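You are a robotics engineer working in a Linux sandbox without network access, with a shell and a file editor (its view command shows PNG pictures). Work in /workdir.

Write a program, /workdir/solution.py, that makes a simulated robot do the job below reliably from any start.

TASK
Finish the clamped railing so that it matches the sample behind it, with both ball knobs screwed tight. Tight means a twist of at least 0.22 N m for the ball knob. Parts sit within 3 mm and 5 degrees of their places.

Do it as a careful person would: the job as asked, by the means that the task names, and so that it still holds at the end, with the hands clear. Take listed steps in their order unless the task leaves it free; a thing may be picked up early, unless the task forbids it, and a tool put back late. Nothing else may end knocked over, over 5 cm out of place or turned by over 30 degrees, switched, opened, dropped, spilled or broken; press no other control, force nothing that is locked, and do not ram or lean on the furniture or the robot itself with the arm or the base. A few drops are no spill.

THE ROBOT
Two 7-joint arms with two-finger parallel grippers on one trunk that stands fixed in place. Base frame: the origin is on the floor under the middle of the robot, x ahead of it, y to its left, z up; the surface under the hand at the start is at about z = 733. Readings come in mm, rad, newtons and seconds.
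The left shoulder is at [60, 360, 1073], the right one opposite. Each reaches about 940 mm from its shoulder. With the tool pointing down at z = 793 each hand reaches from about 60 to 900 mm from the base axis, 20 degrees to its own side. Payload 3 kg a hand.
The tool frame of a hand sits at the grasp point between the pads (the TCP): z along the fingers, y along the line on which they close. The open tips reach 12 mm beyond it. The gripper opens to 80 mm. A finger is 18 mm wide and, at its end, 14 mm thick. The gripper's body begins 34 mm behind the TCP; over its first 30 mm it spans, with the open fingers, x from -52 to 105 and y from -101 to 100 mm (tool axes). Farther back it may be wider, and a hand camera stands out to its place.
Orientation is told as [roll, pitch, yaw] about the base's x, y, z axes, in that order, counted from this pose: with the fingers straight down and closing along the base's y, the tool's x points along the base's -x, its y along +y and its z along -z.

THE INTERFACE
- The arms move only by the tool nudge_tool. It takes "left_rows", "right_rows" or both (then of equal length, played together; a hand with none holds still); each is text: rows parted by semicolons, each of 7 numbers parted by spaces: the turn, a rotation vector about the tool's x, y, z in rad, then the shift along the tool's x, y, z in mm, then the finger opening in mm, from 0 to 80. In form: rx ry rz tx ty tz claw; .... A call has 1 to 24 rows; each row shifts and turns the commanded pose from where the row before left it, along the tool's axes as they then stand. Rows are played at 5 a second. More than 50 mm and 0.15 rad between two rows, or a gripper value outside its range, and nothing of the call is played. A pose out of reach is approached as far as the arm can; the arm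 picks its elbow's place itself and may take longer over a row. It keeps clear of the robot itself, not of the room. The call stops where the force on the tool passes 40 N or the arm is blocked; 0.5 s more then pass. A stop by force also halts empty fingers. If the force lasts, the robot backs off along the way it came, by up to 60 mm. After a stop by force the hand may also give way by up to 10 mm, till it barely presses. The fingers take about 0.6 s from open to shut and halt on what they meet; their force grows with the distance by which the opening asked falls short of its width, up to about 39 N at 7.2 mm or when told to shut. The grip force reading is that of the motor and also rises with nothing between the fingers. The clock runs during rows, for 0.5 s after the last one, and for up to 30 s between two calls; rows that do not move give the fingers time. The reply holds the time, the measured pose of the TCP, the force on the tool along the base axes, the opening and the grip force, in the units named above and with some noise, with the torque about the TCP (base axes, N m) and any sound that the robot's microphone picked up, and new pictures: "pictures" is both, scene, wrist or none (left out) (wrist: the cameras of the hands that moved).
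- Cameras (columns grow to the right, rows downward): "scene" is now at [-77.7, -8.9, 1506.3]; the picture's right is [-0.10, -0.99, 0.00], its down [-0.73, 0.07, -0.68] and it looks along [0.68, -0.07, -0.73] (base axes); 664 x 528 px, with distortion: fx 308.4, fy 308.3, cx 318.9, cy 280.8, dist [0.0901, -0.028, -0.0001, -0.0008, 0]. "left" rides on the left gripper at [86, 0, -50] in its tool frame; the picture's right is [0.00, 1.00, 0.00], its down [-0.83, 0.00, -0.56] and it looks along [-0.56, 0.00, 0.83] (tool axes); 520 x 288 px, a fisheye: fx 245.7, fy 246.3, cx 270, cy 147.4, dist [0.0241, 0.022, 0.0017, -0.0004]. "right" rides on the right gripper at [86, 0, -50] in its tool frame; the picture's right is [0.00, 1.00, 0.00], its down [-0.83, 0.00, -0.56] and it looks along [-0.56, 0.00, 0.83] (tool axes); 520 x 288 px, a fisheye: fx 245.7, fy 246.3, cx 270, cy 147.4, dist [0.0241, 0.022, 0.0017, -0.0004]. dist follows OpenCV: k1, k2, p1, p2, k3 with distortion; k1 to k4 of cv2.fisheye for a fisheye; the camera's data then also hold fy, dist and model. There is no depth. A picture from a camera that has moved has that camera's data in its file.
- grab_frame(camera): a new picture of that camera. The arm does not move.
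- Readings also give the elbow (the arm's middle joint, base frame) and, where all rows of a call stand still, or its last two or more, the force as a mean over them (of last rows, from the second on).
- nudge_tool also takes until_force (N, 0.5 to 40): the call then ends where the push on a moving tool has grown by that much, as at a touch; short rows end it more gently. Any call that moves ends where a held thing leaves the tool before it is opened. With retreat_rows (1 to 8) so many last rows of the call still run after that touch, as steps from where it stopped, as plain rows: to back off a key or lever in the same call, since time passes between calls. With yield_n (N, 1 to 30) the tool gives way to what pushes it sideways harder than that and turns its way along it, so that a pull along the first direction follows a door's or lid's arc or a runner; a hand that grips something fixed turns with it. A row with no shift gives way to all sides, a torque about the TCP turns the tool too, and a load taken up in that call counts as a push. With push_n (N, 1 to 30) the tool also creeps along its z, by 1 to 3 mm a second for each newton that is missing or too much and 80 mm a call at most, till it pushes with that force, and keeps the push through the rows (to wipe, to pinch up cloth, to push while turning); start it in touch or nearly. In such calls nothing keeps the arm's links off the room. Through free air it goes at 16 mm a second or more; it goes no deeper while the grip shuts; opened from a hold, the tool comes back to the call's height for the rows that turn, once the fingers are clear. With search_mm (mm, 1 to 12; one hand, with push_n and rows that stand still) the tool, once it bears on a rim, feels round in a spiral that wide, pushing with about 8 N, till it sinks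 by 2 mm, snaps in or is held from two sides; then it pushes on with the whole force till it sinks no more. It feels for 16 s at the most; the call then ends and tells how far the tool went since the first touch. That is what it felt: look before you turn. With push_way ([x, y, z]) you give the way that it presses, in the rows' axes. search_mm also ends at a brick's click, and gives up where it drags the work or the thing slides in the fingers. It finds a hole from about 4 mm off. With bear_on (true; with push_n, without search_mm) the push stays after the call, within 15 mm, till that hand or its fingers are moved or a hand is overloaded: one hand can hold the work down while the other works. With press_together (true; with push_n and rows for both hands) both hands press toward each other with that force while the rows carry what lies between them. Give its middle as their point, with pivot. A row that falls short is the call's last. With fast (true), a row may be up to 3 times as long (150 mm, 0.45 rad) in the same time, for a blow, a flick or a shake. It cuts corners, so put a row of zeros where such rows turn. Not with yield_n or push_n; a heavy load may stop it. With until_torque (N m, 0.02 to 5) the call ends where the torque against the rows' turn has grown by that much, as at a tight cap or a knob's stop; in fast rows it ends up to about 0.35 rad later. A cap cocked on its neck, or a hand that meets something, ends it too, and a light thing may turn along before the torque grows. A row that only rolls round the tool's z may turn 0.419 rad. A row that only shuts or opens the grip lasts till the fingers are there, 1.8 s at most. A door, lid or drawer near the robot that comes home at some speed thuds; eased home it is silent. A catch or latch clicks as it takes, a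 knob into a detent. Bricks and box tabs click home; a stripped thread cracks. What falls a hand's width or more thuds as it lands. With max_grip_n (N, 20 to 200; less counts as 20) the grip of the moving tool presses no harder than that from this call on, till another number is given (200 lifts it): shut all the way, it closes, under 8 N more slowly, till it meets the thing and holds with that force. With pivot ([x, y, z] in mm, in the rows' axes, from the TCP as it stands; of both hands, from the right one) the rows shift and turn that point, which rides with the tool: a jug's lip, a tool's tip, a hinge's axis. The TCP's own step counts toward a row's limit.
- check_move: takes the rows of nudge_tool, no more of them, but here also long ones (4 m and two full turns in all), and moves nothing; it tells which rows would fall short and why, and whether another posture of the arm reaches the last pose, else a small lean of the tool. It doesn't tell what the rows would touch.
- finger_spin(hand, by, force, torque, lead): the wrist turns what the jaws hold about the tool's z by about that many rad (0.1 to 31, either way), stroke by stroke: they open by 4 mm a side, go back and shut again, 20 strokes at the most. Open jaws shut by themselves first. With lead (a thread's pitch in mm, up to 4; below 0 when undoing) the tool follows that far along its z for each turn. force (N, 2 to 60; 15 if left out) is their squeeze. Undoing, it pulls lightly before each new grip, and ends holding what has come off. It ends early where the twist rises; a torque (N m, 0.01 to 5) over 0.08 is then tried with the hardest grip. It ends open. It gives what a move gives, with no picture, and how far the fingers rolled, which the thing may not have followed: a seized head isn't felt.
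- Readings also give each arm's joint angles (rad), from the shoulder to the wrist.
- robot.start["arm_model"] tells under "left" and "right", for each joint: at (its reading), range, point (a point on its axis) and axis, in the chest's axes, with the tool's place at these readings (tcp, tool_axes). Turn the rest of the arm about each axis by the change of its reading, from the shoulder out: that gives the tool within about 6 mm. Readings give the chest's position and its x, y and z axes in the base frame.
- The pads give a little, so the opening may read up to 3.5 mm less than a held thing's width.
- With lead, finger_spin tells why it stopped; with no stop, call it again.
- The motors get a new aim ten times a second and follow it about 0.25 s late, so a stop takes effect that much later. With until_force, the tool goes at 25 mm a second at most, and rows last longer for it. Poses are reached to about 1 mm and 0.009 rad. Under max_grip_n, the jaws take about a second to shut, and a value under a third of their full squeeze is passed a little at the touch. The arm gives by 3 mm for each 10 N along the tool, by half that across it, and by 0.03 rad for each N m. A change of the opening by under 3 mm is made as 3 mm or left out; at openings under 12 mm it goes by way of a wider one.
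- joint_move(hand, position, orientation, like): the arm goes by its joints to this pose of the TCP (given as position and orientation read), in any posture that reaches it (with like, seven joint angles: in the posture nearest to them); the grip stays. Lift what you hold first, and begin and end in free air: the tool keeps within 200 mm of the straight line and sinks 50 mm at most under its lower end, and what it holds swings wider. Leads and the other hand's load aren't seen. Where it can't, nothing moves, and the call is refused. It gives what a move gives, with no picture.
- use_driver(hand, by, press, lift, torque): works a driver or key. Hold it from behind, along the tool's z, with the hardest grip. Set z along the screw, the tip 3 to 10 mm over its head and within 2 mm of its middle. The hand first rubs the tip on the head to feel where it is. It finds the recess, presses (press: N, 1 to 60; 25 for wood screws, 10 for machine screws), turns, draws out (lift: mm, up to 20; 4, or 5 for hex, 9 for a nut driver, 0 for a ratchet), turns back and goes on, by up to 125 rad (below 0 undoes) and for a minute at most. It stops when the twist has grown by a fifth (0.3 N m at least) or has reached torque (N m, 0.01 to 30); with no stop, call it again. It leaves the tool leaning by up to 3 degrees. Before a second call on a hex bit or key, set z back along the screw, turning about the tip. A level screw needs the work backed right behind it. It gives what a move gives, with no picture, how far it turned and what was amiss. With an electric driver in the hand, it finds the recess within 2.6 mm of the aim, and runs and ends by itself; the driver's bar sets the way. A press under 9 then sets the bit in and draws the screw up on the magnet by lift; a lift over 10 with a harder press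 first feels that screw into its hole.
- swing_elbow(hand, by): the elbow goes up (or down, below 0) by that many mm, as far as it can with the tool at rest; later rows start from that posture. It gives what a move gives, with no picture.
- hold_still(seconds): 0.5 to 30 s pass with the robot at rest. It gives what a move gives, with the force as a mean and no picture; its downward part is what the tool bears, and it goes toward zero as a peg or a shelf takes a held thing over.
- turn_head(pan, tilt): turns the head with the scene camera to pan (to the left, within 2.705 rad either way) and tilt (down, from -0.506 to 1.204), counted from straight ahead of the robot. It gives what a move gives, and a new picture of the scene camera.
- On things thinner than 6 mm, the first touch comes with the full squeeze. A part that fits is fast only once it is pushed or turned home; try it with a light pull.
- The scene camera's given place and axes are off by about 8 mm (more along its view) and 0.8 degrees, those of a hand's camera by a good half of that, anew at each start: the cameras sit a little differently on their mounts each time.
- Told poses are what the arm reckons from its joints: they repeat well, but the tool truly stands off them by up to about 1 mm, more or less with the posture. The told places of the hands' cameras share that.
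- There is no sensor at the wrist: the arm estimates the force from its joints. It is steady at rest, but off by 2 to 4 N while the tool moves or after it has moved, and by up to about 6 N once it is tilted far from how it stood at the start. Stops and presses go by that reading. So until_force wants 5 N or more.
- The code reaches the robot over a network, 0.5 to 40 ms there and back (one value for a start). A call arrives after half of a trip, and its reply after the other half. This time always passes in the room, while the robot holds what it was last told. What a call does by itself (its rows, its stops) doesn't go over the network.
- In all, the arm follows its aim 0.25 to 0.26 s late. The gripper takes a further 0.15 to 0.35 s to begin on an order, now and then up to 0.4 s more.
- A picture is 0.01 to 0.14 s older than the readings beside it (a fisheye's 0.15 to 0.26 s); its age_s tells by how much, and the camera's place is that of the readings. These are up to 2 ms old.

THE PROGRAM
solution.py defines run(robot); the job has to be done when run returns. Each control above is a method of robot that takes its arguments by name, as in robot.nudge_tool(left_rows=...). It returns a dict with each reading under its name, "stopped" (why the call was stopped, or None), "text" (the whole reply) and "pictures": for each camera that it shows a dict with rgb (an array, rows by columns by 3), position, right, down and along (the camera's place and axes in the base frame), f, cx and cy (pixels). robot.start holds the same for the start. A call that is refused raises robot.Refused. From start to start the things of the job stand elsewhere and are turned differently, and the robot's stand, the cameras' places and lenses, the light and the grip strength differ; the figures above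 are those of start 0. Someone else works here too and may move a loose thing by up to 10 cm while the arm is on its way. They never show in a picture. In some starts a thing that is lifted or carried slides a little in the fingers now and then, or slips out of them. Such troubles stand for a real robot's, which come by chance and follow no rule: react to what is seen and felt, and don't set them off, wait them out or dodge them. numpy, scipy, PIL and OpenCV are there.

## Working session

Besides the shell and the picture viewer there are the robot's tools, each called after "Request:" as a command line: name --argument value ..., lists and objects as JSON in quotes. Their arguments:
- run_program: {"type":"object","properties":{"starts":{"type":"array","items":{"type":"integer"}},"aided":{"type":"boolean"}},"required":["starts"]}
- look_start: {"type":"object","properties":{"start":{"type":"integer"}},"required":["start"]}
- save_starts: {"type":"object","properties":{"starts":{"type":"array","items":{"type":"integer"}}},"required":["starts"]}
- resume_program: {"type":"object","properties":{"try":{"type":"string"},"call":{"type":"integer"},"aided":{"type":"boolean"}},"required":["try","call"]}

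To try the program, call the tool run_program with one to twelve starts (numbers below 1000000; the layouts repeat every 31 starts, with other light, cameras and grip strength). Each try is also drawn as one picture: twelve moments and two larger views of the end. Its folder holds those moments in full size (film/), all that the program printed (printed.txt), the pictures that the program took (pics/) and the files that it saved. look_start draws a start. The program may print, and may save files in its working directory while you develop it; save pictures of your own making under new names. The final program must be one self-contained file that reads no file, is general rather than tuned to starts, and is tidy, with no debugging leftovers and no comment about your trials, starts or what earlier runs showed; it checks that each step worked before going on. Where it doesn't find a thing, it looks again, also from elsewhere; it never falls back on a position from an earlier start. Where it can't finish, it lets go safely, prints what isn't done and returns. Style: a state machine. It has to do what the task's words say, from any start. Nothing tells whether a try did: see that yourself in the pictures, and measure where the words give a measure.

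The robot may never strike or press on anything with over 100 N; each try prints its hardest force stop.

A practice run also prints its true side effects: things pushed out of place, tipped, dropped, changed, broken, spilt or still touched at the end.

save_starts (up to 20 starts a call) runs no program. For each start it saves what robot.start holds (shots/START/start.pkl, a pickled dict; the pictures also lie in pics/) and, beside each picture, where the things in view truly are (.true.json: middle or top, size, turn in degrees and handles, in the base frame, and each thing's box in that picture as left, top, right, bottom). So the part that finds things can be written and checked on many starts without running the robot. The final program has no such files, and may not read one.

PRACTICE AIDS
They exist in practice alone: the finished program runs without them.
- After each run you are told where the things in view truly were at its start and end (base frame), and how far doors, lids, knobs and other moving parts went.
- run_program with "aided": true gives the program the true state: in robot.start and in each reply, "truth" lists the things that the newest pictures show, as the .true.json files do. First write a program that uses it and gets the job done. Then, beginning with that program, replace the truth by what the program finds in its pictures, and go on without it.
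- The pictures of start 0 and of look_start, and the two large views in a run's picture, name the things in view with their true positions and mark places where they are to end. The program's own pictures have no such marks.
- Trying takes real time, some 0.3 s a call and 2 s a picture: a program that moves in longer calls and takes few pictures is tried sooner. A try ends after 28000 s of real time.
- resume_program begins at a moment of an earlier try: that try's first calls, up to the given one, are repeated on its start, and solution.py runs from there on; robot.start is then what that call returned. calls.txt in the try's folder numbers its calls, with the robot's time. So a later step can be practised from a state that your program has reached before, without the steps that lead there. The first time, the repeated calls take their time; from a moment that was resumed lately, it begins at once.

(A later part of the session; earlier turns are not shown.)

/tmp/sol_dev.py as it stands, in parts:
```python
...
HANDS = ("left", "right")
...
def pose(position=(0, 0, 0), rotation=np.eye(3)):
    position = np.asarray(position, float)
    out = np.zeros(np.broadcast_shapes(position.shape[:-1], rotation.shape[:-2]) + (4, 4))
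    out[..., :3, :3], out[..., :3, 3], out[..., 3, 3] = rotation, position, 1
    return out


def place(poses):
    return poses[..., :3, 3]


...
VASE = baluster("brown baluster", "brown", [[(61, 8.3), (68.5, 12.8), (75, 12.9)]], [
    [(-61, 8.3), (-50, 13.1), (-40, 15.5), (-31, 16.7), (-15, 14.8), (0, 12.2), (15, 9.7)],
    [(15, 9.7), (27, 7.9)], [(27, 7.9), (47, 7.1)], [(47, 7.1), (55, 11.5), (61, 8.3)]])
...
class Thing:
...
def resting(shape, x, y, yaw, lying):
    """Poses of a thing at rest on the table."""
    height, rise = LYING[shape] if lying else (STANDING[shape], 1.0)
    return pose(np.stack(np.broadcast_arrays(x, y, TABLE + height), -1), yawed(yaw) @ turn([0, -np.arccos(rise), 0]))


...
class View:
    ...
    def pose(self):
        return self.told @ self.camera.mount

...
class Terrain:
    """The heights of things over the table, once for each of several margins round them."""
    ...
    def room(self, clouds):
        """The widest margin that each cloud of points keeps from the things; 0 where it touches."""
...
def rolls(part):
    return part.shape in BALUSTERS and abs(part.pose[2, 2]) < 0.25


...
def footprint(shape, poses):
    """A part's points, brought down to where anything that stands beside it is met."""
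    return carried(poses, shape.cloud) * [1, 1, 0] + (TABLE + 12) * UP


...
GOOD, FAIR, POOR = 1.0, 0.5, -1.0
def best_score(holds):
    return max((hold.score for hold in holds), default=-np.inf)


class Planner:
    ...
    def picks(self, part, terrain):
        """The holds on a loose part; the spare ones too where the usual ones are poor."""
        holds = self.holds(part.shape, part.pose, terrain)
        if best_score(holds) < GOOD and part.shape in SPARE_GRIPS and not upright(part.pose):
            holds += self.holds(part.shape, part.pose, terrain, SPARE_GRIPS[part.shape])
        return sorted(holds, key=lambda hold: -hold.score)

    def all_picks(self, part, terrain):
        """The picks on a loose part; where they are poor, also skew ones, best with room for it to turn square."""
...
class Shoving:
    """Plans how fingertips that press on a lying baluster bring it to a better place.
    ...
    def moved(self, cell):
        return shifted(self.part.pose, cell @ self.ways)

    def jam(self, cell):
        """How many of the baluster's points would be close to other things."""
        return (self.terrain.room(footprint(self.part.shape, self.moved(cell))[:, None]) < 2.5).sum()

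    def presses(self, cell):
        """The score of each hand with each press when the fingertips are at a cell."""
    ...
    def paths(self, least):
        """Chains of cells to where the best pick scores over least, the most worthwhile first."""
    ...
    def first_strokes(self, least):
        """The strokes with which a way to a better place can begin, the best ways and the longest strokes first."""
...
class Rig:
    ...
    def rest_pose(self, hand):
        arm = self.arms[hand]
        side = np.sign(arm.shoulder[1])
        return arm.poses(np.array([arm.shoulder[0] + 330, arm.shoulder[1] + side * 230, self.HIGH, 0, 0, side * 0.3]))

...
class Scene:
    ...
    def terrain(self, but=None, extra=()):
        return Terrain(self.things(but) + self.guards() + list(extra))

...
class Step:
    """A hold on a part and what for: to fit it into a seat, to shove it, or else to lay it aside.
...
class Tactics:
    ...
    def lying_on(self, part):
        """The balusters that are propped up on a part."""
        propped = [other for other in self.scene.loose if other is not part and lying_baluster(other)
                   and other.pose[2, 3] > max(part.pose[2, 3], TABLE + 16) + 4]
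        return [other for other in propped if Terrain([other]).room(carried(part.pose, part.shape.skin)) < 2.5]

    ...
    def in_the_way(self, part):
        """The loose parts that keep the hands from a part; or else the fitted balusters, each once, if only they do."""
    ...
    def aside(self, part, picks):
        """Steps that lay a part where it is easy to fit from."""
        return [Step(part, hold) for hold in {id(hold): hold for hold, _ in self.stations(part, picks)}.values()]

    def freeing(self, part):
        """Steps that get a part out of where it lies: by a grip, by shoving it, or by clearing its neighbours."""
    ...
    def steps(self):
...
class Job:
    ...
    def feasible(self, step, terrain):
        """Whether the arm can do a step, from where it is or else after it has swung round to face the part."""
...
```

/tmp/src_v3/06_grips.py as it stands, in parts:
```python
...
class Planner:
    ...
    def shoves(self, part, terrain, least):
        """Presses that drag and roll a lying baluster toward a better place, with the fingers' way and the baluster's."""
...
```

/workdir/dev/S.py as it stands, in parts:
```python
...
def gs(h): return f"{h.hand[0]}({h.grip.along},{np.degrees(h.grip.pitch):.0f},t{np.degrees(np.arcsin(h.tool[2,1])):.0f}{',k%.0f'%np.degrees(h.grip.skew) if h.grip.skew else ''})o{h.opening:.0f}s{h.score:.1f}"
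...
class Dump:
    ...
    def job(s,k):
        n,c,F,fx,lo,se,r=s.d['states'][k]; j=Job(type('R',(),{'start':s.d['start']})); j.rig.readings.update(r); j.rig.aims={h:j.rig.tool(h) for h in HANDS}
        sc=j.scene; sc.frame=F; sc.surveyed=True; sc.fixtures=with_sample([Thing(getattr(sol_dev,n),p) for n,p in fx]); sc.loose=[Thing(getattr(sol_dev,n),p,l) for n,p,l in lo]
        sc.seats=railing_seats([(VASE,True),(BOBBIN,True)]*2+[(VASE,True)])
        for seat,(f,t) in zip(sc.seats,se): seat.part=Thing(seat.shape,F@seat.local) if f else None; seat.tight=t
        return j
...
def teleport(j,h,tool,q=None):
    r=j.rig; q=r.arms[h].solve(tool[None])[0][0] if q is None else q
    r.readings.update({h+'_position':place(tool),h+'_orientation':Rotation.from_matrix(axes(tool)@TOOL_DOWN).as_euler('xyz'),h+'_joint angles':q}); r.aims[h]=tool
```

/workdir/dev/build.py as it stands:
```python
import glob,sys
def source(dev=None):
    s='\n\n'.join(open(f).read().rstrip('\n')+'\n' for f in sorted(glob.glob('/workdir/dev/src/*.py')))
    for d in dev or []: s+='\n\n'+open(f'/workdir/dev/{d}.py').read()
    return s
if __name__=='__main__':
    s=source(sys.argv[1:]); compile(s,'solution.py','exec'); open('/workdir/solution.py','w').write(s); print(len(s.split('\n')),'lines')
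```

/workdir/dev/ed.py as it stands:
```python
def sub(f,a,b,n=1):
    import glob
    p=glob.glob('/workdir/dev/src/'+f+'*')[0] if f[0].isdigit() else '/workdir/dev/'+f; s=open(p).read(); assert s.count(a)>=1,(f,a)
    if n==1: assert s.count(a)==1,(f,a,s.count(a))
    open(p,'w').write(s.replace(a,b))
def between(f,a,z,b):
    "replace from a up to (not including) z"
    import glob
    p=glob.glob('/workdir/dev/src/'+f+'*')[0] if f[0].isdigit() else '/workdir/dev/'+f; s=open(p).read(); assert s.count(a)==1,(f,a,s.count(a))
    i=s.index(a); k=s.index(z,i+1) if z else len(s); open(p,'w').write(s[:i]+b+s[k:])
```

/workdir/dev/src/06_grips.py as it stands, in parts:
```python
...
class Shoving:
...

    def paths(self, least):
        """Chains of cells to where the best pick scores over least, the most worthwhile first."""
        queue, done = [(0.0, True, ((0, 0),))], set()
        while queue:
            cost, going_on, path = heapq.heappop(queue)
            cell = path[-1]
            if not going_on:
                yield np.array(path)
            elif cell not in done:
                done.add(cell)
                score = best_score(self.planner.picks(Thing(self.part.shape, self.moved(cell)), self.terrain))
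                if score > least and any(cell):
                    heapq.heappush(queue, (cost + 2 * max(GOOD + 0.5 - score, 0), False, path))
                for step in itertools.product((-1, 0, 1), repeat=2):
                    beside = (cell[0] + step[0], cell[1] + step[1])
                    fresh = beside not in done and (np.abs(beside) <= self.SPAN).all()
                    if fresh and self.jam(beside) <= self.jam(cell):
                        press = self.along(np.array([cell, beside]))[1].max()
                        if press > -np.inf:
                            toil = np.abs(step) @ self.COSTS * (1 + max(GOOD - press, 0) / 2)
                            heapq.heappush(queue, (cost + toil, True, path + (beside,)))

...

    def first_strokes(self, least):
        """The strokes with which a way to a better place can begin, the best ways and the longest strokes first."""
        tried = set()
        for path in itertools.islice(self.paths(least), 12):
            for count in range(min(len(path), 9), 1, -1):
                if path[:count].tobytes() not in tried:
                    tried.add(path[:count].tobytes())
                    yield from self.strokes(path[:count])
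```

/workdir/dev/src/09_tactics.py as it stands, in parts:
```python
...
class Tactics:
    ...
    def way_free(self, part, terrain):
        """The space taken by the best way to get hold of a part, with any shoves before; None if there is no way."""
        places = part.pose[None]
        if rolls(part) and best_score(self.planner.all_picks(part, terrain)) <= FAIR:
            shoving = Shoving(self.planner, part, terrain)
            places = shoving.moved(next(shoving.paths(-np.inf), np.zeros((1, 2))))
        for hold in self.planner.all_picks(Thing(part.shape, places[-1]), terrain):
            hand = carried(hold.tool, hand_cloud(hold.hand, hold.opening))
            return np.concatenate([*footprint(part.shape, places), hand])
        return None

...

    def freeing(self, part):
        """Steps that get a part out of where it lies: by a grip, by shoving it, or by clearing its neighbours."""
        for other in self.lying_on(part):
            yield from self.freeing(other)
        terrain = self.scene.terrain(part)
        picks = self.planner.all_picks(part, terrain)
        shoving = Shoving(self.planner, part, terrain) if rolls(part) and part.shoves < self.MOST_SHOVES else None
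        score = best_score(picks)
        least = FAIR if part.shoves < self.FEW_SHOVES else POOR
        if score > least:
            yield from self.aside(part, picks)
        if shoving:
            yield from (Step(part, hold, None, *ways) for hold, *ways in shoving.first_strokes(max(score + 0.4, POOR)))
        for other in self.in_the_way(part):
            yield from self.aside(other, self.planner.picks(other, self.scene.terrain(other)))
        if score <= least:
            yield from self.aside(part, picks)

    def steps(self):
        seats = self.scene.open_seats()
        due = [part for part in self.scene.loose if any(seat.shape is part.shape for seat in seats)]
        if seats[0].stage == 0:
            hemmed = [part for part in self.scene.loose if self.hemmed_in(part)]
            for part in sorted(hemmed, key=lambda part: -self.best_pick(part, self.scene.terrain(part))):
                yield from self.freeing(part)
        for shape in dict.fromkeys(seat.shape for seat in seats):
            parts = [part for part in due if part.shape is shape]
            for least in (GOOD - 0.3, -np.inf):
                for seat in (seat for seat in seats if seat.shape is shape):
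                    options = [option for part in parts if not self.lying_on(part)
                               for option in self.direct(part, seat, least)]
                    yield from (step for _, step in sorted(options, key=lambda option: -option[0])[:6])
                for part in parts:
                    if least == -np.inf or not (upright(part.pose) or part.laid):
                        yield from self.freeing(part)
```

```bash
cd /workdir/dev; export OMP_NUM_THREADS=1 OPENBLAS_NUM_THREADS=1; cat > t102.py <<'E'
from S import *
d=Dump('027_start56')
def setup(x,y,z,yaw):
    j=d.job(8); sc=j.scene
    for h in HANDS: teleport(j,h,j.rig.rest_pose(h)); j.rig.readings[h+'_gripper_width']=80
    p=[t for t in sc.loose if t.shape is VASE and t.pose[0,3]>830][0]
    p.pose=resting(VASE,x,y,np.radians(yaw+180),True); p.pose[2,3]=z
    if p.pose[1,2]>0: p.pose=resting(VASE,x,y,np.radians(yaw),True); p.pose[2,3]=z
    return j,p
if __name__=='__main__':
  for x,y,z,yaw in [(863,-52,748.1,-106.8),(863,-52,747.5,-106.8),(863,-52,749,-106.8),(863,-52,748.1,-109),(863,-52,748.1,-104),(861,-52,748.1,-106.8),(861,-52,748.1,-109),(865,-52,748.1,-109)]:
    j,p=setup(x,y,z,yaw); t0=time.time(); T=j.scene.terrain(); n=0; res=None
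    for st in j.tactics.freeing(p):
        n+=1
        if j.feasible(st,T): res=st; break
    print((x,y,z,yaw),p.pose[:3,2],n,None if res is None else (res.part.shape.name,gs(res.hold),res.shift),f'{time.time()-t0:.0f}s',flush=True)
E
python3 t102.py
```

```text
(863, -52, 748.1, -106.8) [-0.29 -0.96 -0.04] 0 None 50s
(863, -52, 747.5, -106.8) [-0.29 -0.96 -0.04] 0 None 46s
(863, -52, 749, -106.8) [-0.29 -0.96 -0.04] 0 None 50s
(863, -52, 748.1, -109) [-0.33 -0.94 -0.04] 0 None 38s
(863, -52, 748.1, -104) [-0.24 -0.97 -0.04] 0 None 64s
(861, -52, 748.1, -106.8) [-0.29 -0.96 -0.04] 0 None 46s
(861, -52, 748.1, -109) [-0.33 -0.94 -0.04] 0 None 40s
(865, -52, 748.1, -109) [-0.33 -0.94 -0.04] 0 None 37s
```

```bash
cd /workdir/dev; export OMP_NUM_THREADS=1 OPENBLAS_NUM_THREADS=1; cat > t103.py <<'E'
from S import *
d=Dump('027_start56'); j=d.job(8); sc=j.scene
for h in HANDS: teleport(j,h,j.rig.rest_pose(h)); j.rig.readings[h+'_gripper_width']=80
p=[t for t in sc.loose if t.shape is VASE and t.pose[0,3]>830][0]
print(p.pose)
for t in sc.loose: print(t.shape.name,place(t.pose))
T=sc.terrain(p); t0=time.time()
print([gs(h) for h in j.planner.all_picks(p,T)])
sh=Shoving(j.planner,p,T); print(sh.ways)
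for path in itertools.islice(sh.paths(POOR),4): print(path.tolist(),time.time()-t0)
print('cells',len(sh.scores))
for c in sorted(sh.scores): 
    s=sh.scores[c][1]; k=np.argsort(-s)[:3]
    if c[0]==int(c[0]): print(c,(s>-np.inf).sum(),[(sh.grips[i].along,round(np.degrees(sh.grips[i].pitch)),round(sh.grips[i].track),round(s[i],1)) for i in k if s[i]>-np.inf]) if abs(c[0])<1 else 0
print('jam')
for a in range(-3,12): print(a,[sh.jam((a,b)) for b in range(-6,7)])
E
python3 t103.py
```

```text
[[ -0.71  -0.64  -0.29 863.3 ]
 [  0.19   0.22  -0.96 -51.32]
 [  0.68  -0.73  -0.04 748.13]
 [  0.     0.     0.     1.  ]]
teal baluster [ 829.63 -409.7   827.38]
ball knob [ 631.34 -489.52  760.53]
brown baluster [863.3  -51.32 748.13]
brown baluster [613.26  11.69 749.2 ]
brown baluster [727.96 306.6  748.92]
teal baluster [ 759.45 -409.76  827.06]
ball knob [ 576.67 -238.15  761.03]
top rail [530.33  59.71 745.54]
[]
[[ -3.47 -11.49   0.  ]
 [ -5.74   1.74   0.  ]]
cells 260
(np.float64(0.0), np.float64(-3.5)) 10 [(np.float64(94.0), 21, 0, np.float64(1.0)), (np.float64(94.0), 14, 0, np.float64(0.9)), (37, 36, 7, np.float64(0.8))]
(np.float64(0.0), np.float64(-3.0)) 15 [(37, 36, 7, np.float64(1.4)), (68, 29, 9, np.float64(1.3)), (68, 29, 7, np.float64(1.1))]
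(np.float64(0.0), np.float64(-2.5)) 17 [(37, 36, 7, np.float64(1.5)), (68, 29, 9, np.float64(1.3)), (68, 29, 7, np.float64(1.1))]
(np.float64(0.0), np.float64(-2.0)) 22 [(68, 29, 7, np.float64(1.7)), (68, -14, 9, np.float64(1.5)), (37, 36, 7, np.float64(1.5))]
(np.float64(0.0), np.float64(-1.5)) 24 [(68, 29, 7, np.float64(1.7)), (68, -14, 9, np.float64(1.7)), (37, 36, 7, np.float64(1.5))]
(np.float64(0.0), np.float64(-1.0)) 28 [(68, -14, 9, np.float64(1.8)), (68, 29, 7, np.float64(1.7)), (68, -14, 7, np.float64(1.7))]
(np.float64(0.0), np.float64(-0.5)) 28 [(68, -14, 9, np.float64(1.8)), (68, -14, 7, np.float64(1.8)), (68, 29, 7, np.float64(1.7))]
(np.float64(0.0), np.float64(0.0)) 34 [(37, 29, 7, np.float64(2.2)), (37, 29, 9, np.float64(1.9)), (68, -14, 9, np.float64(1.9))]
(np.float64(0.0), np.float64(0.5)) 44 [(37, 29, 7, np.float64(2.2)), (68, -14, 9, np.float64(2.0)), (68, -14, 7, np.float64(1.9))]
(np.float64(0.0), np.float64(1.0)) 50 [(68, -14, 9, np.float64(2.0)), (68, -14, 7, np.float64(2.0)), (68, -14, 12, np.float64(2.0))]
(np.float64(0.0), np.float64(1.5)) 56 [(68, -14, 9, np.float64(2.0)), (37, 29, 9, np.float64(1.9)), (37, 29, 11, np.float64(1.7))]
(np.float64(0.0), np.float64(2.0)) 65 [(37, 21, 7, np.float64(2.2)), (37, 21, 9, np.float64(2.1)), (37, 21, 11, np.float64(1.9))]
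(np.float64(0.0), np.float64(2.5)) 57 [(37, 21, 9, np.float64(2.1)), (37, 21, 7, np.float64(1.7)), (37, -14, 12, np.float64(1.7))]
jam
-3 [np.int64(42), np.int64(34), np.int64(22), np.int64(12), np.int64(3), np.int64(0), np.int64(0), np.int64(0), np.int64(0), np.int64(0), np.int64(0), np.int64(6), np.int64(11)]
-2 [np.int64(37), np.int64(29), np.int64(12), np.int64(5), np.int64(1), np.int64(0), np.int64(0), np.int64(0), np.int64(0), np.int64(0), np.int64(4), np.int64(10), np.int64(19)]
-1 [np.int64(31), np.int64(20), np.int64(11), np.int64(2), np.int64(0), np.int64(0), np.int64(0), np.int64(0), np.int64(0), np.int64(1), np.int64(8), np.int64(13), np.int64(24)]
0 [np.int64(22), np.int64(12), np.int64(4), np.int64(0), np.int64(0), np.int64(0), np.int64(0), np.int64(0), np.int64(0), np.int64(4), np.int64(11), np.int64(21), np.int64(32)]
1 [np.int64(12), np.int64(6), np.int64(0), np.int64(0), np.int64(0), np.int64(0), np.int64(0), np.int64(0), np.int64(2), np.int64(10), np.int64(15), np.int64(27), np.int64(41)]
2 [np.int64(11), np.int64(2), np.int64(0), np.int64(0), np.int64(0), np.int64(0), np.int64(0), np.int64(0), np.int64(6), np.int64(11), np.int64(22), np.int64(35), np.int64(49)]
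3 [np.int64(4), np.int64(0), np.int64(0), np.int64(0), np.int64(0), np.int64(0), np.int64(0), np.int64(4), np.int64(10), np.int64(19), np.int64(31), np.int64(44), np.int64(57)]
4 [np.int64(0), np.int64(0), np.int64(0), np.int64(0), np.int64(0), np.int64(0), np.int64(1), np.int64(8), np.int64(13), np.int64(26), np.int64(38), np.int64(54), np.int64(62)]
5 [np.int64(0), np.int64(0), np.int64(0), np.int64(0), np.int64(0), np.int64(0), np.int64(4), np.int64(11), np.int64(21), np.int64(33), np.int64(47), np.int64(58), np.int64(69)]
6 [np.int64(0), np.int64(0), np.int64(0), np.int64(0), np.int64(0), np.int64(3), np.int64(10), np.int64(15), np.int64(28), np.int64(41), np.int64(55), np.int64(65), np.int64(73)]
7 [np.int64(0), np.int64(0), np.int64(0), np.int64(0), np.int64(0), np.int64(6), np.int64(12), np.int64(23), np.int64(35), np.int64(49), np.int64(61), np.int64(70), np.int64(79)]
8 [np.int64(0), np.int64(0), np.int64(0), np.int64(0), np.int64(4), np.int64(10), np.int64(19), np.int64(31), np.int64(44), np.int64(57), np.int64(66), np.int64(76), np.int64(86)]
9 [np.int64(0), np.int64(0), np.int64(0), np.int64(1), np.int64(8), np.int64(14), np.int64(26), np.int64(38), np.int64(54), np.int64(63), np.int64(71), np.int64(81), np.int64(96)]
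10 [np.int64(0), np.int64(0), np.int64(0), np.int64(5), np.int64(11), np.int64(21), np.int64(33), np.int64(47), np.int64(58), np.int64(69), np.int64(79), np.int64(89), np.int64(99)]
11 [np.int64(0), np.int64(0), np.int64(3), np.int64(10), np.int64(15), np.int64(30), np.int64(42), np.int64(55), np.int64(65), np.int64(73), np.int64(83), np.int64(99), np.int64(101)]
```

```bash
cd /workdir/dev; export OMP_NUM_THREADS=1 OPENBLAS_NUM_THREADS=1; cat > t104.py <<'E'
from t102 import *
j,p=setup(863,-52,748.1,-106.8); T=j.scene.terrain(p)
for yaw in (-95,-103,-107,-112,-120):
    print('yaw',yaw)
    for y in range(-20,-420,-30):
        row=[]
        for x in (845,855,865,875,885):
            at=resting(VASE,x,y,np.radians(yaw),True); at[2,3]=748.4
            if T.room(footprint(VASE,at))<1: row.append('   jam   '); continue
            th=Thing(VASE,at); a=best_score(j.planner.picks(th,T)); b=best_score(j.planner.all_picks(th,T))
            row.append(f'{a:4.1f}/{b:4.1f}')
        print(y,' '.join(row),flush=True)
E
time python3 t104.py
```

```text
yaw -95
-20 -inf/-inf -inf/-inf -inf/-inf -inf/-inf -inf/-inf
-50 -inf/-inf -inf/-inf -inf/-inf -inf/-inf -inf/-inf
-80 -inf/-inf -inf/-inf -inf/-inf -inf/-inf -inf/-inf
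-110 -inf/-inf -inf/-inf -inf/-inf -inf/-inf -inf/-inf
-140 -inf/-inf -inf/-inf -inf/-inf -inf/-inf -inf/-inf
-170 -inf/-inf -inf/-inf -inf/-inf -inf/-inf -inf/-inf
-200 -inf/-inf -inf/-inf -inf/-inf -inf/-inf -inf/-inf
-230 -inf/-inf -inf/-inf -inf/-inf -inf/-inf -inf/-inf
-260 -inf/-inf -inf/-inf -inf/-inf -inf/-inf -inf/-inf
-290 -inf/-inf -inf/-inf -inf/-inf -inf/-inf -inf/-inf
-320    jam       jam       jam    -inf/-inf -inf/-inf
-350    jam       jam       jam       jam    -inf/-inf
-380    jam       jam       jam       jam    -1.2/-1.2
-410    jam       jam       jam       jam    -0.7/-0.7
yaw -103
-20 -inf/-inf -inf/-inf -inf/-inf -inf/-inf -inf/-inf
-50 -inf/-inf -inf/-inf -inf/-inf -inf/-inf -inf/-inf
-80 -inf/-inf -inf/-inf -inf/-inf -inf/-inf -inf/-inf
-110 -inf/-inf -inf/-inf -inf/-inf -inf/-inf -inf/-inf
-140 -inf/-inf -inf/-inf -inf/-inf -inf/-inf -inf/-inf
-170 -inf/-inf -inf/-inf -inf/-inf -inf/-inf -inf/-inf
-200 -inf/-inf -inf/-inf -inf/-inf -inf/-inf -inf/-inf
-230 -inf/-inf -inf/-inf -inf/-inf -inf/-inf -inf/-inf
-260 -inf/-inf -inf/-inf -inf/-inf -inf/-inf -inf/-inf
-290 -inf/-inf -inf/-inf -inf/-inf -inf/-inf -inf/-inf
-320    jam       jam       jam       jam       jam   
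-350    jam       jam       jam       jam       jam   
-380    jam       jam       jam       jam    -3.2/-3.2
-410    jam       jam       jam       jam    -0.6/-0.6
yaw -107
-20    jam    -inf/-inf -inf/-inf -inf/-inf    jam   
-50    jam    -inf/-inf -inf/-inf -inf/-inf    jam   
-80    jam    -inf/-inf -inf/-3.3 -inf/-3.1    jam   
-110    jam    -inf/-inf -inf/-inf -inf/-inf -inf/-inf
-140    jam    -inf/-inf -inf/-inf -inf/-inf -inf/-inf
-170    jam    -inf/-inf -inf/-inf -inf/-inf -inf/-inf
-200    jam    -inf/-inf -inf/-inf -inf/-inf -inf/-inf
-230    jam    -inf/-inf -inf/-inf -inf/-inf -inf/-inf
-260    jam    -inf/-inf -inf/-inf -inf/-inf -inf/-inf
-290 -inf/-inf -inf/-inf -inf/-inf -inf/-inf -inf/-inf
-320    jam       jam       jam       jam       jam   
-350    jam       jam       jam       jam       jam   
-380    jam       jam       jam       jam       jam   
-410    jam       jam       jam       jam     0.4/ 0.4
yaw -112
-20    jam    -inf/-inf -inf/-inf -inf/-inf    jam   
-50    jam    -inf/-inf -inf/-inf -inf/-inf    jam   
-80    jam    -inf/-inf -inf/-2.6 -inf/-2.5    jam   
-110    jam    -inf/-inf -inf/-2.8 -inf/-2.6    jam   
-140    jam    -inf/-inf -inf/-3.5 -inf/-3.2    jam   
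-170    jam    -inf/-3.4 -inf/-inf -inf/-inf    jam   
-200    jam    -inf/-inf -inf/-inf -inf/-inf    jam   
-230    jam    -inf/-inf -inf/-inf -inf/-inf    jam   
-260    jam    -inf/-inf -inf/-inf -inf/-inf    jam   
-290 -inf/-inf -inf/-inf -inf/-inf -inf/-inf    jam   
-320    jam       jam       jam       jam       jam   
-350    jam       jam       jam       jam       jam   
-380    jam       jam       jam       jam       jam   
-410    jam       jam       jam       jam     1.2/ 1.2
yaw -120
-20    jam       jam       jam       jam       jam   
-50    jam       jam    -inf/-inf    jam       jam   
-80    jam       jam    -inf/-2.3    jam       jam   
-110    jam       jam    -inf/-1.4    jam       jam   
-140    jam       jam    -inf/-1.4    jam       jam   
-170    jam       jam    -inf/-inf    jam       jam   
-200    jam       jam    -inf/-inf    jam       jam   
-230    jam       jam       jam       jam       jam   
-260    jam    -inf/-inf -inf/-inf    jam       jam   
-290 -inf/-inf -inf/-inf -inf/-inf    jam       jam   
-320    jam       jam       jam       jam       jam   
-350    jam       jam       jam       jam       jam   
-380    jam       jam       jam       jam       jam   
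-410    jam       jam       jam       jam       jam   
real	0m52.299s
user	0m50.725s
sys	0m0.883s
```

```bash
cd /workdir/dev; export OMP_NUM_THREADS=1 OPENBLAS_NUM_THREADS=1; cat > t105.py <<'E'
from t102 import *
j,p=setup(863,-52,748.1,-106.8); T=Terrain(j.scene.fixtures)
for yaw in (-95,-103,-107,-112):
    print('yaw',yaw)
    for y in range(-230,-450,-20):
        row=[]
        for x in (845,855,865,875,885,895,905):
            at=resting(VASE,x,y,np.radians(yaw),True); at[2,3]=748.4
            if T.room(footprint(VASE,at))<1: row.append('   jam   '); continue
            th=Thing(VASE,at); a=best_score(j.planner.picks(th,T)); b=best_score(j.planner.all_picks(th,T))
            row.append(f'{a:4.1f}/{b:4.1f}')
        print(y,' '.join(row),flush=True)
for span in ([26,14],[36,26]):
  Shoving.SPAN=np.array(span)
  for name,T in (('fixtures',Terrain(j.scene.fixtures)),('all',j.scene.terrain(p))):
    t0=time.time(); sh=Shoving(j.planner,p,T)
    path=next(sh.paths(-np.inf),None)
    print(span,name,None if path is None else (path[-1],place(sh.moved(path[-1])),best_score(j.planner.picks(Thing(VASE,sh.moved(path[-1])),T))),len(sh.scores),f'{time.time()-t0:.0f}s',flush=True)
E
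time python3 t105.py
```

```text
yaw -95
-230 -inf/-inf -inf/-inf  0.0/ 0.0 -0.2/-0.2 -0.9/-0.9 -inf/-inf    jam   
-250 -inf/-inf -inf/-inf -inf/-inf -inf/-inf -inf/-inf -inf/-inf -inf/-inf
-270  0.1/ 0.1 -0.2/-0.2 -0.6/-0.6 -1.1/-1.1 -inf/-inf -inf/-inf -inf/-inf
-290  1.1/ 1.1  0.8/ 0.8  0.5/ 0.5 -0.2/-0.2 -0.9/-0.9 -inf/-inf -inf/-inf
-310    jam       jam       jam    -0.9/-0.5 -inf/-0.5 -inf/-1.0 -inf/-inf
-330    jam       jam       jam       jam    -0.4/-0.4 -inf/-inf -inf/-inf
-350    jam       jam       jam       jam    -0.5/-0.5 -1.8/-1.8 -1.1/-1.1
-370    jam       jam       jam       jam    -1.1/-0.4 -1.3/ 0.1 -0.3/-0.3
-390    jam       jam       jam       jam     0.8/ 0.8  0.6/ 0.6  0.4/ 0.4
-410    jam       jam       jam       jam     1.0/ 1.0  0.7/ 0.7  0.5/ 0.5
-430    jam       jam       jam     1.4/ 1.4  1.0/ 1.0  0.7/ 0.7  0.5/ 0.5
yaw -103
-230 -inf/-inf -inf/-inf -inf/-inf -inf/-inf -inf/-inf    jam       jam   
-250 -inf/-inf -inf/-inf -inf/-inf -1.0/-1.0 -1.3/-1.3 -0.9/-0.9    jam   
-270  0.2/ 0.2 -0.1/-0.1 -0.7/-0.7 -0.5/-0.5 -1.8/-1.0 -inf/-inf    jam   
-290  0.9/ 0.9  0.9/ 0.9  1.0/ 1.0  0.7/ 0.7  0.7/ 0.7  0.2/ 0.2    jam   
-310    jam       jam       jam       jam       jam    -0.4/-0.4 -0.8/-0.8
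-330    jam       jam       jam       jam       jam     0.0/ 0.0 -0.7/-0.7
-350    jam       jam       jam       jam       jam    -1.2/-1.2 -1.5/-1.5
-370    jam       jam       jam       jam    -0.7/-0.7 -1.2/-1.2 -0.9/-0.6
-390    jam       jam       jam       jam     0.9/ 0.9  0.9/ 0.9  0.7/ 0.7
-410    jam       jam       jam       jam     1.3/ 1.3  0.9/ 0.9  0.6/ 0.6
-430    jam       jam       jam     1.6/ 1.6  1.4/ 1.4  1.0/ 1.0  0.7/ 0.7
yaw -107
-230    jam    -inf/-inf -inf/-inf -inf/-inf -inf/-inf    jam       jam   
-250 -inf/-inf -inf/-inf -inf/-inf -0.3/-0.3 -0.4/-0.4    jam       jam   
-270  0.4/ 0.4  0.1/ 0.1 -0.2/-0.2 -0.7/-0.7 -inf/-inf    jam       jam   
-290  0.9/ 0.9  0.8/ 0.8  0.7/ 0.7  0.6/ 0.6  0.6/ 0.6    jam       jam   
-310    jam       jam       jam       jam       jam    -0.0/-0.0 -0.6/-0.6
-330    jam       jam       jam       jam       jam     0.5/ 0.5 -inf/-inf
-350    jam       jam       jam       jam       jam    -0.0/-0.0 -0.4/-0.4
-370    jam       jam       jam       jam       jam    -0.7/-0.7 -inf/-1.7
-390    jam       jam       jam       jam       jam     0.9/ 0.9  0.9/ 0.9
-410    jam       jam       jam       jam     1.5/ 1.5  1.3/ 1.3  0.8/ 0.8
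-430    jam       jam       jam     1.7/ 1.7  1.5/ 1.5  1.1/ 1.1  0.8/ 0.8
yaw -112
-230    jam    -inf/-inf -inf/-inf -inf/-inf    jam       jam       jam   
-250    jam    -inf/-inf -inf/-inf -inf/-inf    jam       jam       jam   
-270    jam     0.4/ 0.4  0.1/ 0.1 -0.6/-0.6    jam       jam       jam   
-290  0.9/ 0.9  0.8/ 0.8  0.8/ 0.8  0.5/ 0.5    jam       jam       jam   
-310    jam       jam       jam       jam       jam     0.7/ 0.7  0.4/ 0.4
-330    jam       jam       jam       jam       jam       jam    -inf/-1.3
-350    jam       jam       jam       jam       jam       jam    -0.0/-0.0
-370    jam       jam       jam       jam       jam       jam    -inf/-3.3
-390    jam       jam       jam       jam       jam     0.4/ 0.4  0.3/ 0.3
-410    jam       jam       jam       jam     1.5/ 1.5  1.5/ 1.5  1.2/ 1.2
-430    jam       jam       jam     1.7/ 1.7  1.6/ 1.6  1.4/ 1.4  1.1/ 1.1
[26, 14] fixtures (array([ 3, -2]), array([864.08, -89.93, 748.1 ]), np.float64(-1.4812609617445207)) 273 21s
[26, 14] all (array([ 3, -2]), array([864.08, -89.93, 748.1 ]), np.float64(-1.4812609617445207)) 273 21s
[36, 26] fixtures (array([ 3, -2]), array([864.08, -89.93, 748.1 ]), np.float64(-1.4812609617445207)) 273 21s
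[36, 26] all (array([ 3, -2]), array([864.08, -89.93, 748.1 ]), np.float64(-1.4812609617445207)) 273 21s
real	2m8.989s
user	2m8.331s
sys	0m0.623s
```

```bash
cd /workdir/dev; export OMP_NUM_THREADS=1 OPENBLAS_NUM_THREADS=1; cat > t106.py <<'E'
from t102 import *
j,p=setup(863,-52,748.1,-106.8); T=Terrain(j.scene.fixtures)
Shoving.SPAN=np.array([36,26])
sh=Shoving(j.planner,p,T)
for a in range(0,24):
    row=[]
    b0=int(round(-a*3.47/5.74))
    for b in range(b0-3,b0+4):
        if sh.jam((a,b)): row.append('      jam      '); continue
        s=sh.presses((a,b))[1].copy(); s[sh.forths==0]=-np.inf; k=s.argmax()
        row.append(f'{place(sh.moved(np.array([a,b])))[0]:.0f}:{sh.grips[k].along:3.0f},{np.degrees(sh.grips[k].pitch):3.0f},{s[k]:4.1f}' if s[k]>-np.inf else f'{place(sh.moved(np.array([a,b])))[0]:.0f}:     -     ')
    print(a,f'{place(sh.moved(np.array([a,b0])))[1]:.0f}',' | '.join(row),flush=True)
E
time python3 t106.py
```

```text
0 -52 880: 37, 36, 1.4 | 874: 37, 36, 1.5 | 869: 37, 29, 1.5 | 863: 37, 29, 2.2 | 857: 37, 29, 1.9 | 852: 37, 21, 2.2 |       jam      
1 -65 883: 37, 36, 1.5 | 877: 37, 36, 1.5 | 871: 37, 29, 1.6 | 865: 37, 29, 2.2 | 860: 37, 29, 2.2 | 854: 37, 21, 2.3 |       jam      
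2 -77 879: 37, 36, 1.5 | 873: 37, 36, 1.5 | 868: 37, 29, 1.8 | 862: 37, 29, 2.2 | 856: 37, 29, 2.0 | 850: 37, 21, 2.3 |       jam      
3 -90 881: 37, 36, 1.5 | 876: 37, 36, 1.5 | 870: 37, 29, 1.8 | 864: 37, 29, 2.2 | 858: 37, 21, 2.0 | 853: 37, 21, 2.3 |       jam      
4 -101 878: 37, 36, 1.5 | 872: 37, 29, 1.9 | 866: 37, 29, 2.2 | 861: 37, 29, 2.2 | 855: 37, 21, 2.3 | 849: 37, -7, 2.2 |       jam      
5 -115 880: 37, 36, 1.5 | 874: 37, 36, 1.5 | 869: 37, 29, 1.9 | 863: 37, 29, 2.2 | 857: 37, 21, 2.1 | 851: 37, 21, 2.3 |       jam      
6 -128 882: 37, 29, 0.3 | 877: 37, 29, 0.8 | 871: 37, 29, 1.4 | 865: 37, 29, 1.4 | 859: 37, -7, 1.8 | 854: 37, -7, 2.2 |       jam      
7 -139 879: 37, 29,-0.2 | 873: 37, 29, 0.5 | 867: 37, 29, 1.2 | 862: 37, -7, 1.6 | 856: 37, -7, 1.5 | 850: 37, 21, 1.5 |       jam      
8 -153 881:     -      | 875:-31,-21,-0.8 | 870:-31,-21,-0.3 | 864: 37, -7, 0.5 | 858: 37, -7, 1.1 | 852:-31, 29, 1.3 |       jam      
9 -164 878:-31,-21,-0.6 | 872:-31,-21,-0.1 | 866:-31,-21, 0.4 | 861:-31,-21, 0.6 | 855:-31,-14, 1.3 | 849:-31,-14, 1.6 |       jam      
10 -177 880:-31,-21,-0.4 | 874:-31,-21, 0.1 | 869:-31,-21, 0.5 | 863:-31,-14, 0.8 | 857:-31,-14, 1.5 | 851:-31,-14, 1.7 |       jam      
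11 -191 882:-31,-21,-0.6 | 877:-31,-21, 0.2 | 871:-31,-21, 0.5 | 865:-31,-21, 0.7 | 859:-31, 29, 0.9 | 854:-31, 29, 1.4 |       jam      
12 -202 879:     -      | 873:-31,-21,-0.8 | 867:-31,-21,-0.3 | 862:-31, 29,-0.1 | 856:-31, 29,-0.1 | 850:-31, 29,-0.1 |       jam      
13 -215 881:     -      | 875:     -      | 870:     -      | 864:     -      | 858:     -      | 852:     -      |       jam      
14 -227 878:     -      | 872:     -      | 866:     -      | 860:     -      | 855:     -      |       jam       |       jam      
15 -240 880:     -      | 874:     -      | 868:     -      | 863:     -      | 857:     -      | 851:     -      |       jam      
16 -253 882:     -      | 876:     -      | 871:     -      | 865:     -      | 859:     -      | 853:     -      | 848:     -     
17 -265 879:     -      | 873:     -      | 867:     -      | 861:     -      | 856:     -      | 850:     -      | 844:     -     
18 -278 881: 37, 43, 1.1 | 875: 37, 43, 1.3 | 869: 37, 43, 1.4 | 864: 37, 43, 0.9 | 858: 37, 43, 1.5 | 852: 37, 43, 0.9 | 847: 37, 43, 0.9
19 -289 878: 37, 43, 1.7 | 872: 37, 43, 1.9 | 866: 37, 43, 2.0 | 860: 37, 43, 2.0 | 855: 37, 36, 2.0 | 849: 37, 36, 1.5 | 843: 37, 36, 0.9
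20 -303       jam       |       jam       |       jam       | 863: 37, 36, 2.1 | 857: 37, 36, 2.1 | 851: 37, 36, 2.1 | 845: 37, 36, 2.1
21 -316       jam       |       jam       |       jam       |       jam       |       jam       |       jam       |       jam      
22 -327       jam       |       jam       |       jam       |       jam       |       jam       |       jam       |       jam      
23 -340       jam       |       jam       |       jam       |       jam       |       jam       |       jam       |       jam      
real	0m7.630s
user	0m6.903s
sys	0m0.724s
```

```bash
cd /workdir/dev; export OMP_NUM_THREADS=1 OPENBLAS_NUM_THREADS=1; cat ed.py; cat > e200.py <<'E'
from ed import *
sub('06','''    def paths(self, least):
        """Chains of cells to where the best pick scores over least, the most worthwhile first."""''','''    def paths(self, least, picks):
        """Chains of cells to where the best of some picks scores over least, the most worthwhile first."""''')
sub('06','''best_score(self.planner.picks(Thing(self.part.shape, self.moved(cell)), self.terrain))''','''best_score(picks(Thing(self.part.shape, self.moved(cell)), self.terrain))''')
sub('06','''    def first_strokes(self, least):''','''    def first_strokes(self, least, picks):''')
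sub('06','''itertools.islice(self.paths(least), 12)''','''itertools.islice(self.paths(least, picks), 12)''')
sub('09','''            places = shoving.moved(next(shoving.paths(-np.inf), np.zeros((1, 2))))
''','''            paths = (shoving.paths(-np.inf, picks) for picks in (self.planner.picks, self.planner.all_picks))
            places = shoving.moved(next(itertools.chain(*paths), np.zeros((1, 2))))
''')
between('09','''    def freeing(self, part):''','''    def steps(self):''','''    def shoves(self, part, terrain, least, picks):
        """Steps that start a lying baluster on its way to where the best of some picks scores over least."""
        if rolls(part) and part.shoves < self.MOST_SHOVES:
            for hold, stroke, shift in Shoving(self.planner, part, terrain).first_strokes(least, picks):
                yield Step(part, hold, None, stroke, shift)

    def freeing(self, part):
        """Steps that get a part out of where it lies: by a grip, by shoving it, or by clearing its neighbours.

        Where none of that leads to a fair grip, a poor one is tried, or the part is shoved to where it has one.
        """
        for other in self.lying_on(part):
            yield from self.freeing(other)
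        terrain = self.scene.terrain(part)
        picks = self.planner.all_picks(part, terrain)
        score = best_score(picks)
        least = FAIR if part.shoves < self.FEW_SHOVES else POOR
        if score > least:
            yield from self.aside(part, picks)
        yield from self.shoves(part, terrain, max(score + 0.4, POOR), self.planner.picks)
        for other in self.in_the_way(part):
            yield from self.aside(other, self.planner.picks(other, self.scene.terrain(other)))
        if score <= least:
            yield from self.aside(part, picks)
        if score < POOR:
            yield from self.shoves(part, terrain, score + 0.4, self.planner.all_picks)

''')
E
python3 e200.py; diff -r src /tmp/src_v13 | head -80; python3 t102.py
```

```text
def sub(f,a,b,n=1):
    import glob
    p=glob.glob('/workdir/dev/src/'+f+'*')[0] if f[0].isdigit() else '/workdir/dev/'+f; s=open(p).read(); assert s.count(a)>=1,(f,a)
    if n==1: assert s.count(a)==1,(f,a,s.count(a))
    open(p,'w').write(s.replace(a,b))
def between(f,a,z,b):
    "replace from a up to (not including) z"
    import glob
    p=glob.glob('/workdir/dev/src/'+f+'*')[0] if f[0].isdigit() else '/workdir/dev/'+f; s=open(p).read(); assert s.count(a)==1,(f,a,s.count(a))
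    i=s.index(a); k=s.index(z,i+1) if z else len(s); open(p,'w').write(s[:i]+b+s[k:])
diff -r src/06_grips.py /tmp/src_v13/06_grips.py
339,340c339,340
<     def paths(self, least, picks):
<         """Chains of cells to where the best of some picks scores over least, the most worthwhile first."""
---
>     def paths(self, least):
>         """Chains of cells to where the best pick scores over least, the most worthwhile first."""
349c349
<                 score = best_score(picks(Thing(self.part.shape, self.moved(cell)), self.terrain))
---
>                 score = best_score(self.planner.picks(Thing(self.part.shape, self.moved(cell)), self.terrain))
374c374
<     def first_strokes(self, least, picks):
---
>     def first_strokes(self, least):
377c377
<         for path in itertools.islice(self.paths(least, picks), 12):
---
>         for path in itertools.islice(self.paths(least), 12):
diff -r src/09_tactics.py /tmp/src_v13/09_tactics.py
69,70c69
<             paths = (shoving.paths(-np.inf, picks) for picks in (self.planner.picks, self.planner.all_picks))
<             places = shoving.moved(next(itertools.chain(*paths), np.zeros((1, 2))))
---
>             places = shoving.moved(next(shoving.paths(-np.inf), np.zeros((1, 2))))
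107,112d105
<     def shoves(self, part, terrain, least, picks):
<         """Steps that start a lying baluster on its way to where the best of some picks scores over least."""
<         if rolls(part) and part.shoves < self.MOST_SHOVES:
<             for hold, stroke, shift in Shoving(self.planner, part, terrain).first_strokes(least, picks):
<                 yield Step(part, hold, None, stroke, shift)
< 
114,117c107
<         """Steps that get a part out of where it lies: by a grip, by shoving it, or by clearing its neighbours.
< 
<         Where none of that leads to a fair grip, a poor one is tried, or the part is shoved to where it has one.
<         """
---
>         """Steps that get a part out of where it lies: by a grip, by shoving it, or by clearing its neighbours."""
121a112
>         shoving = Shoving(self.planner, part, terrain) if rolls(part) and part.shoves < self.MOST_SHOVES else None
126c117,118
<         yield from self.shoves(part, terrain, max(score + 0.4, POOR), self.planner.picks)
---
>         if shoving:
>             yield from (Step(part, hold, None, *ways) for hold, *ways in shoving.first_strokes(max(score + 0.4, POOR)))
131,132d122
<         if score < POOR:
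<             yield from self.shoves(part, terrain, score + 0.4, self.planner.all_picks)
(863, -52, 748.1, -106.8) [-0.29 -0.96 -0.04] 1 ('brown baluster', 'r(68,-14,t2)o0s0.1', array([11.49, -3.47,  0.  ])) 80s
(863, -52, 747.5, -106.8) [-0.29 -0.96 -0.04] 1 ('brown baluster', 'r(68,-14,t2)o0s0.1', array([11.49, -3.47,  0.  ])) 94s
(863, -52, 749, -106.8) [-0.29 -0.96 -0.04] 1 ('brown baluster', 'r(68,-14,t2)o0s0.7', array([11.49, -3.47,  0.  ])) 76s
(863, -52, 748.1, -109) [-0.33 -0.94 -0.04] 1 ('brown baluster', 'r(68,-14,t2)o0s0.3', array([11.35, -3.91,  0.  ])) 62s
(863, -52, 748.1, -104) [-0.24 -0.97 -0.04] 1 ('brown baluster', 'r(68,-14,t2)o0s-0.6', array([11.64, -2.9 ,  0.  ])) 103s
(861, -52, 748.1, -106.8) [-0.29 -0.96 -0.04] 1 ('brown baluster', 'r(68,-14,t2)o0s0.2', array([11.49, -3.47,  0.  ])) 76s
(861, -52, 748.1, -109) [-0.33 -0.94 -0.04] 1 ('brown baluster', 'r(68,-14,t2)o0s0.4', array([11.35, -3.91,  0.  ])) 61s
Still running in the background as job /tmp/bash_jobs.1000/8abf449c0467 (pid 2630).
```

```bash
sleep 45; cat /tmp/bash_jobs.1000/8abf449c0467/stdout | tail -1; cat /tmp/bash_jobs.1000/8abf449c0467/rc; cd /workdir; cp solution.py /tmp/solution_v13.py; python3 dev/build.py tail_log; wc -l solution.py
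```

```text
(865, -52, 748.1, -109) [-0.33 -0.94 -0.04] 1 ('brown baluster', 'r(68,-14,t2)o0s0.2', array([11.35, -3.91,  0.  ])) 64s
0
2552 lines
2551 solution.py
```

Request:
run_program --starts '[1141,1172,1203]'

```text
start 1141: the program ran to its end; ended at 1488 s after 469 calls; force stops 0; side effects: none; picture: runs/038_start1141/film.png
truly, at the start (base frame, mm): brown vase baluster middle [728.0, 306.0, 749.0], turned -48.0 degrees; teal bobbin baluster middle [760.0, -410.0, 828.0], turned -90.0 degrees; brown vase baluster middle [613.0, 11.0, 749.0], turned 174.0 degrees; teal bobbin baluster middle [830.0, -410.0, 828.0], turned -90.0 degrees; brown vase baluster middle [855.0, -22.0, 749.0], turned -13.0 degrees; top rail middle [699.0, -35.0, 746.0], turned -95.0 degrees; ball knob middle [577.0, -239.0, 757.0], turned -112.0 degrees; ball knob middle [632.0, -490.0, 757.0], turned -128.0 degrees
truly, at the end (base frame, mm): brown vase baluster middle [790.0, 12.0, 844.0], turned -117.0 degrees; teal bobbin baluster middle [790.0, -44.0, 844.0], turned -168.0 degrees; brown vase baluster middle [790.0, -100.0, 844.0], turned 26.0 degrees; teal bobbin baluster middle [789.0, -156.0, 844.0], turned -39.0 degrees; brown vase baluster middle [789.0, -212.0, 844.0], turned -170.0 degrees; top rail middle [791.0, -100.0, 932.0], turned -90.0 degrees; ball knob middle [790.0, 78.0, 969.0], turned 3.0 degrees; ball knob middle [790.0, -278.0, 969.0], turned -89.0 degrees
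Setback: the brown baluster did not come up: stopped in row 5 (right hand): the held thing left the tool; the commanded pose is now the measured one.
Setback: the brown baluster lies too far askew in the fingers.
Setback: the left hand did not get there: stopped in row 8 (left hand): the held thing left the tool; the commanded pose is now the measured one.
Setback: the ball knob is no longer where it was.
The railing is finished and both ball knobs are tight.

start 1172: the program ran to its end; ended at 627 s after 293 calls; force stops 0; side effects: none; picture: runs/038_start1172/film.png
truly, at the start (base frame, mm): brown vase baluster middle [728.0, 306.0, 749.0], turned -48.0 degrees; teal bobbin baluster middle [760.0, -410.0, 828.0], turned -90.0 degrees; brown vase baluster middle [613.0, 11.0, 749.0], turned 174.0 degrees; teal bobbin baluster middle [830.0, -410.0, 828.0], turned -90.0 degrees; brown vase baluster middle [855.0, -22.0, 749.0], turned -13.0 degrees; top rail middle [699.0, -35.0, 746.0], turned -95.0 degrees; ball knob middle [577.0, -239.0, 757.0], turned -112.0 degrees; ball knob middle [632.0, -490.0, 757.0], turned -128.0 degrees
truly, at the end (base frame, mm): brown vase baluster middle [728.0, 306.0, 749.0], turned -48.0 degrees; teal bobbin baluster middle [760.0, -410.0, 828.0], turned -90.0 degrees; brown vase baluster middle [790.0, 12.0, 844.0], turned 133.0 degrees; teal bobbin baluster middle [830.0, -410.0, 828.0], turned -90.0 degrees; brown vase baluster middle [789.0, -213.0, 844.0], turned 150.0 degrees; top rail middle [531.0, 62.0, 746.0], turned -105.0 degrees; ball knob middle [577.0, -239.0, 757.0], turned -112.0 degrees; ball knob middle [632.0, -490.0, 757.0], turned -128.0 degrees
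luster did not come up: stopped in row 5 (right hand): the held thing left the tool; the commanded pose is now the measured one.
Setback: joint_move was refused: it found no way there; nothing moved.
Setback: joint_move was refused: it found no way there; nothing moved.
Setback: joint_move was refused: it found no way there; nothing moved.
Setback: joint_move was refused: it found no way there; nothing moved.
Setback: joint_move was refused: it found no way there; nothing moved.
Setback: joint_move was refused: it found no way there; nothing moved.
Setback: joint_move was refused: it found no way there; nothing moved.
Setback: joint_move was refused: it found no way there; nothing moved.
Setback: joint_move was refused: it found no way there; nothing moved.
Setback: joint_move was refused: it found no way there; nothing moved.
Setback: joint_move was refused: it found no way there; nothing moved.
Setback: joint_move was refused: it found no way there; nothing moved.
Setback: joint_move was refused: it found no way there; nothing moved.
Setback: joint_move was refused: it found no way there; nothing moved.
Setback: joint_move was refused: it found no way there; nothing moved.
Setback: joint_move was refused: it found no way there; nothing moved.
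Setback: joint_move was refused: it found no way there; nothing moved.
Setback: joint_move was refused: it found no way there; nothing moved.
Setback: joint_move was refused: it found no way there; nothing moved.
Setback: joint_move was refused: it found no way there; nothing moved.
Setback: joint_move was refused: it found no way there; nothing moved.
Setback: joint_move was refused: it found no way there; nothing moved.
Setback: joint_move was refused: it found no way there; nothing moved.
Setback: joint_move was refused: it found no way there; nothing moved.
Setback: joint_move was refused: it found no way there; nothing moved.
Setback: joint_move was refused: it found no way there; nothing moved.
Setback: joint_move was refused: it found no way there; nothing moved.
Setback: joint_move was refused: it found no way there; nothing moved.
Setback: joint_move was refused: it found no way there; nothing moved.
Not done: a brown baluster is not in its place; a teal baluster is not in its place; a teal baluster is not in its place; a top rail is not in its place; a ball knob is not in its place; a ball knob is not in its place.
The hands are not both clear: joint_move was refused: it found no way there; nothing moved.

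start 1203: the program ran to its end; ended at 3226 s after 925 calls; force stops 0; side effects: none; picture: runs/038_start1203/film.png
truly, at the start (base frame, mm): brown vase baluster middle [728.0, 306.0, 749.0], turned -48.0 degrees; teal bobbin baluster middle [760.0, -410.0, 828.0], turned -90.0 degrees; brown vase baluster middle [613.0, 11.0, 749.0], turned 174.0 degrees; teal bobbin baluster middle [830.0, -410.0, 828.0], turned -90.0 degrees; brown vase baluster middle [855.0, -22.0, 749.0], turned -13.0 degrees; top rail middle [699.0, -35.0, 746.0], turned -95.0 degrees; ball knob middle [577.0, -239.0, 757.0], turned -112.0 degrees; ball knob middle [632.0, -490.0, 757.0], turned -128.0 degrees
truly, at the end (base frame, mm): brown vase baluster middle [790.0, 11.0, 844.0], turned -173.0 degrees; teal bobbin baluster middle [790.0, -156.0, 844.0], turned 176.0 degrees; brown vase baluster middle [790.0, -100.0, 844.0], turned 25.0 degrees; teal bobbin baluster middle [790.0, -45.0, 844.0], turned 49.0 degrees; brown vase baluster middle [790.0, -213.0, 844.0], turned 171.0 degrees; top rail middle [790.0, -100.0, 932.0], turned -90.0 degrees; ball knob middle [790.0, -278.0, 969.0], turned -124.0 degrees; ball knob middle [790.0, 78.0, 969.0], turned -71.0 degrees
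Setback: the brown baluster did not follow the fingertips.
Setback: the brown baluster did not come up: stopped in row 5 (right hand): the held thing left the tool; the commanded pose is now the measured one.
Setback: the brown baluster did not follow the fingertips.
Setback: the brown baluster did not follow the fingertips.
Setback: the brown baluster did not come up: stopped in row 3 (right hand): the held thing left the tool; the commanded pose is now the measured one.
Setback: the teal baluster is no longer where it was.
The railing is finished and both ball knobs are tight.
```

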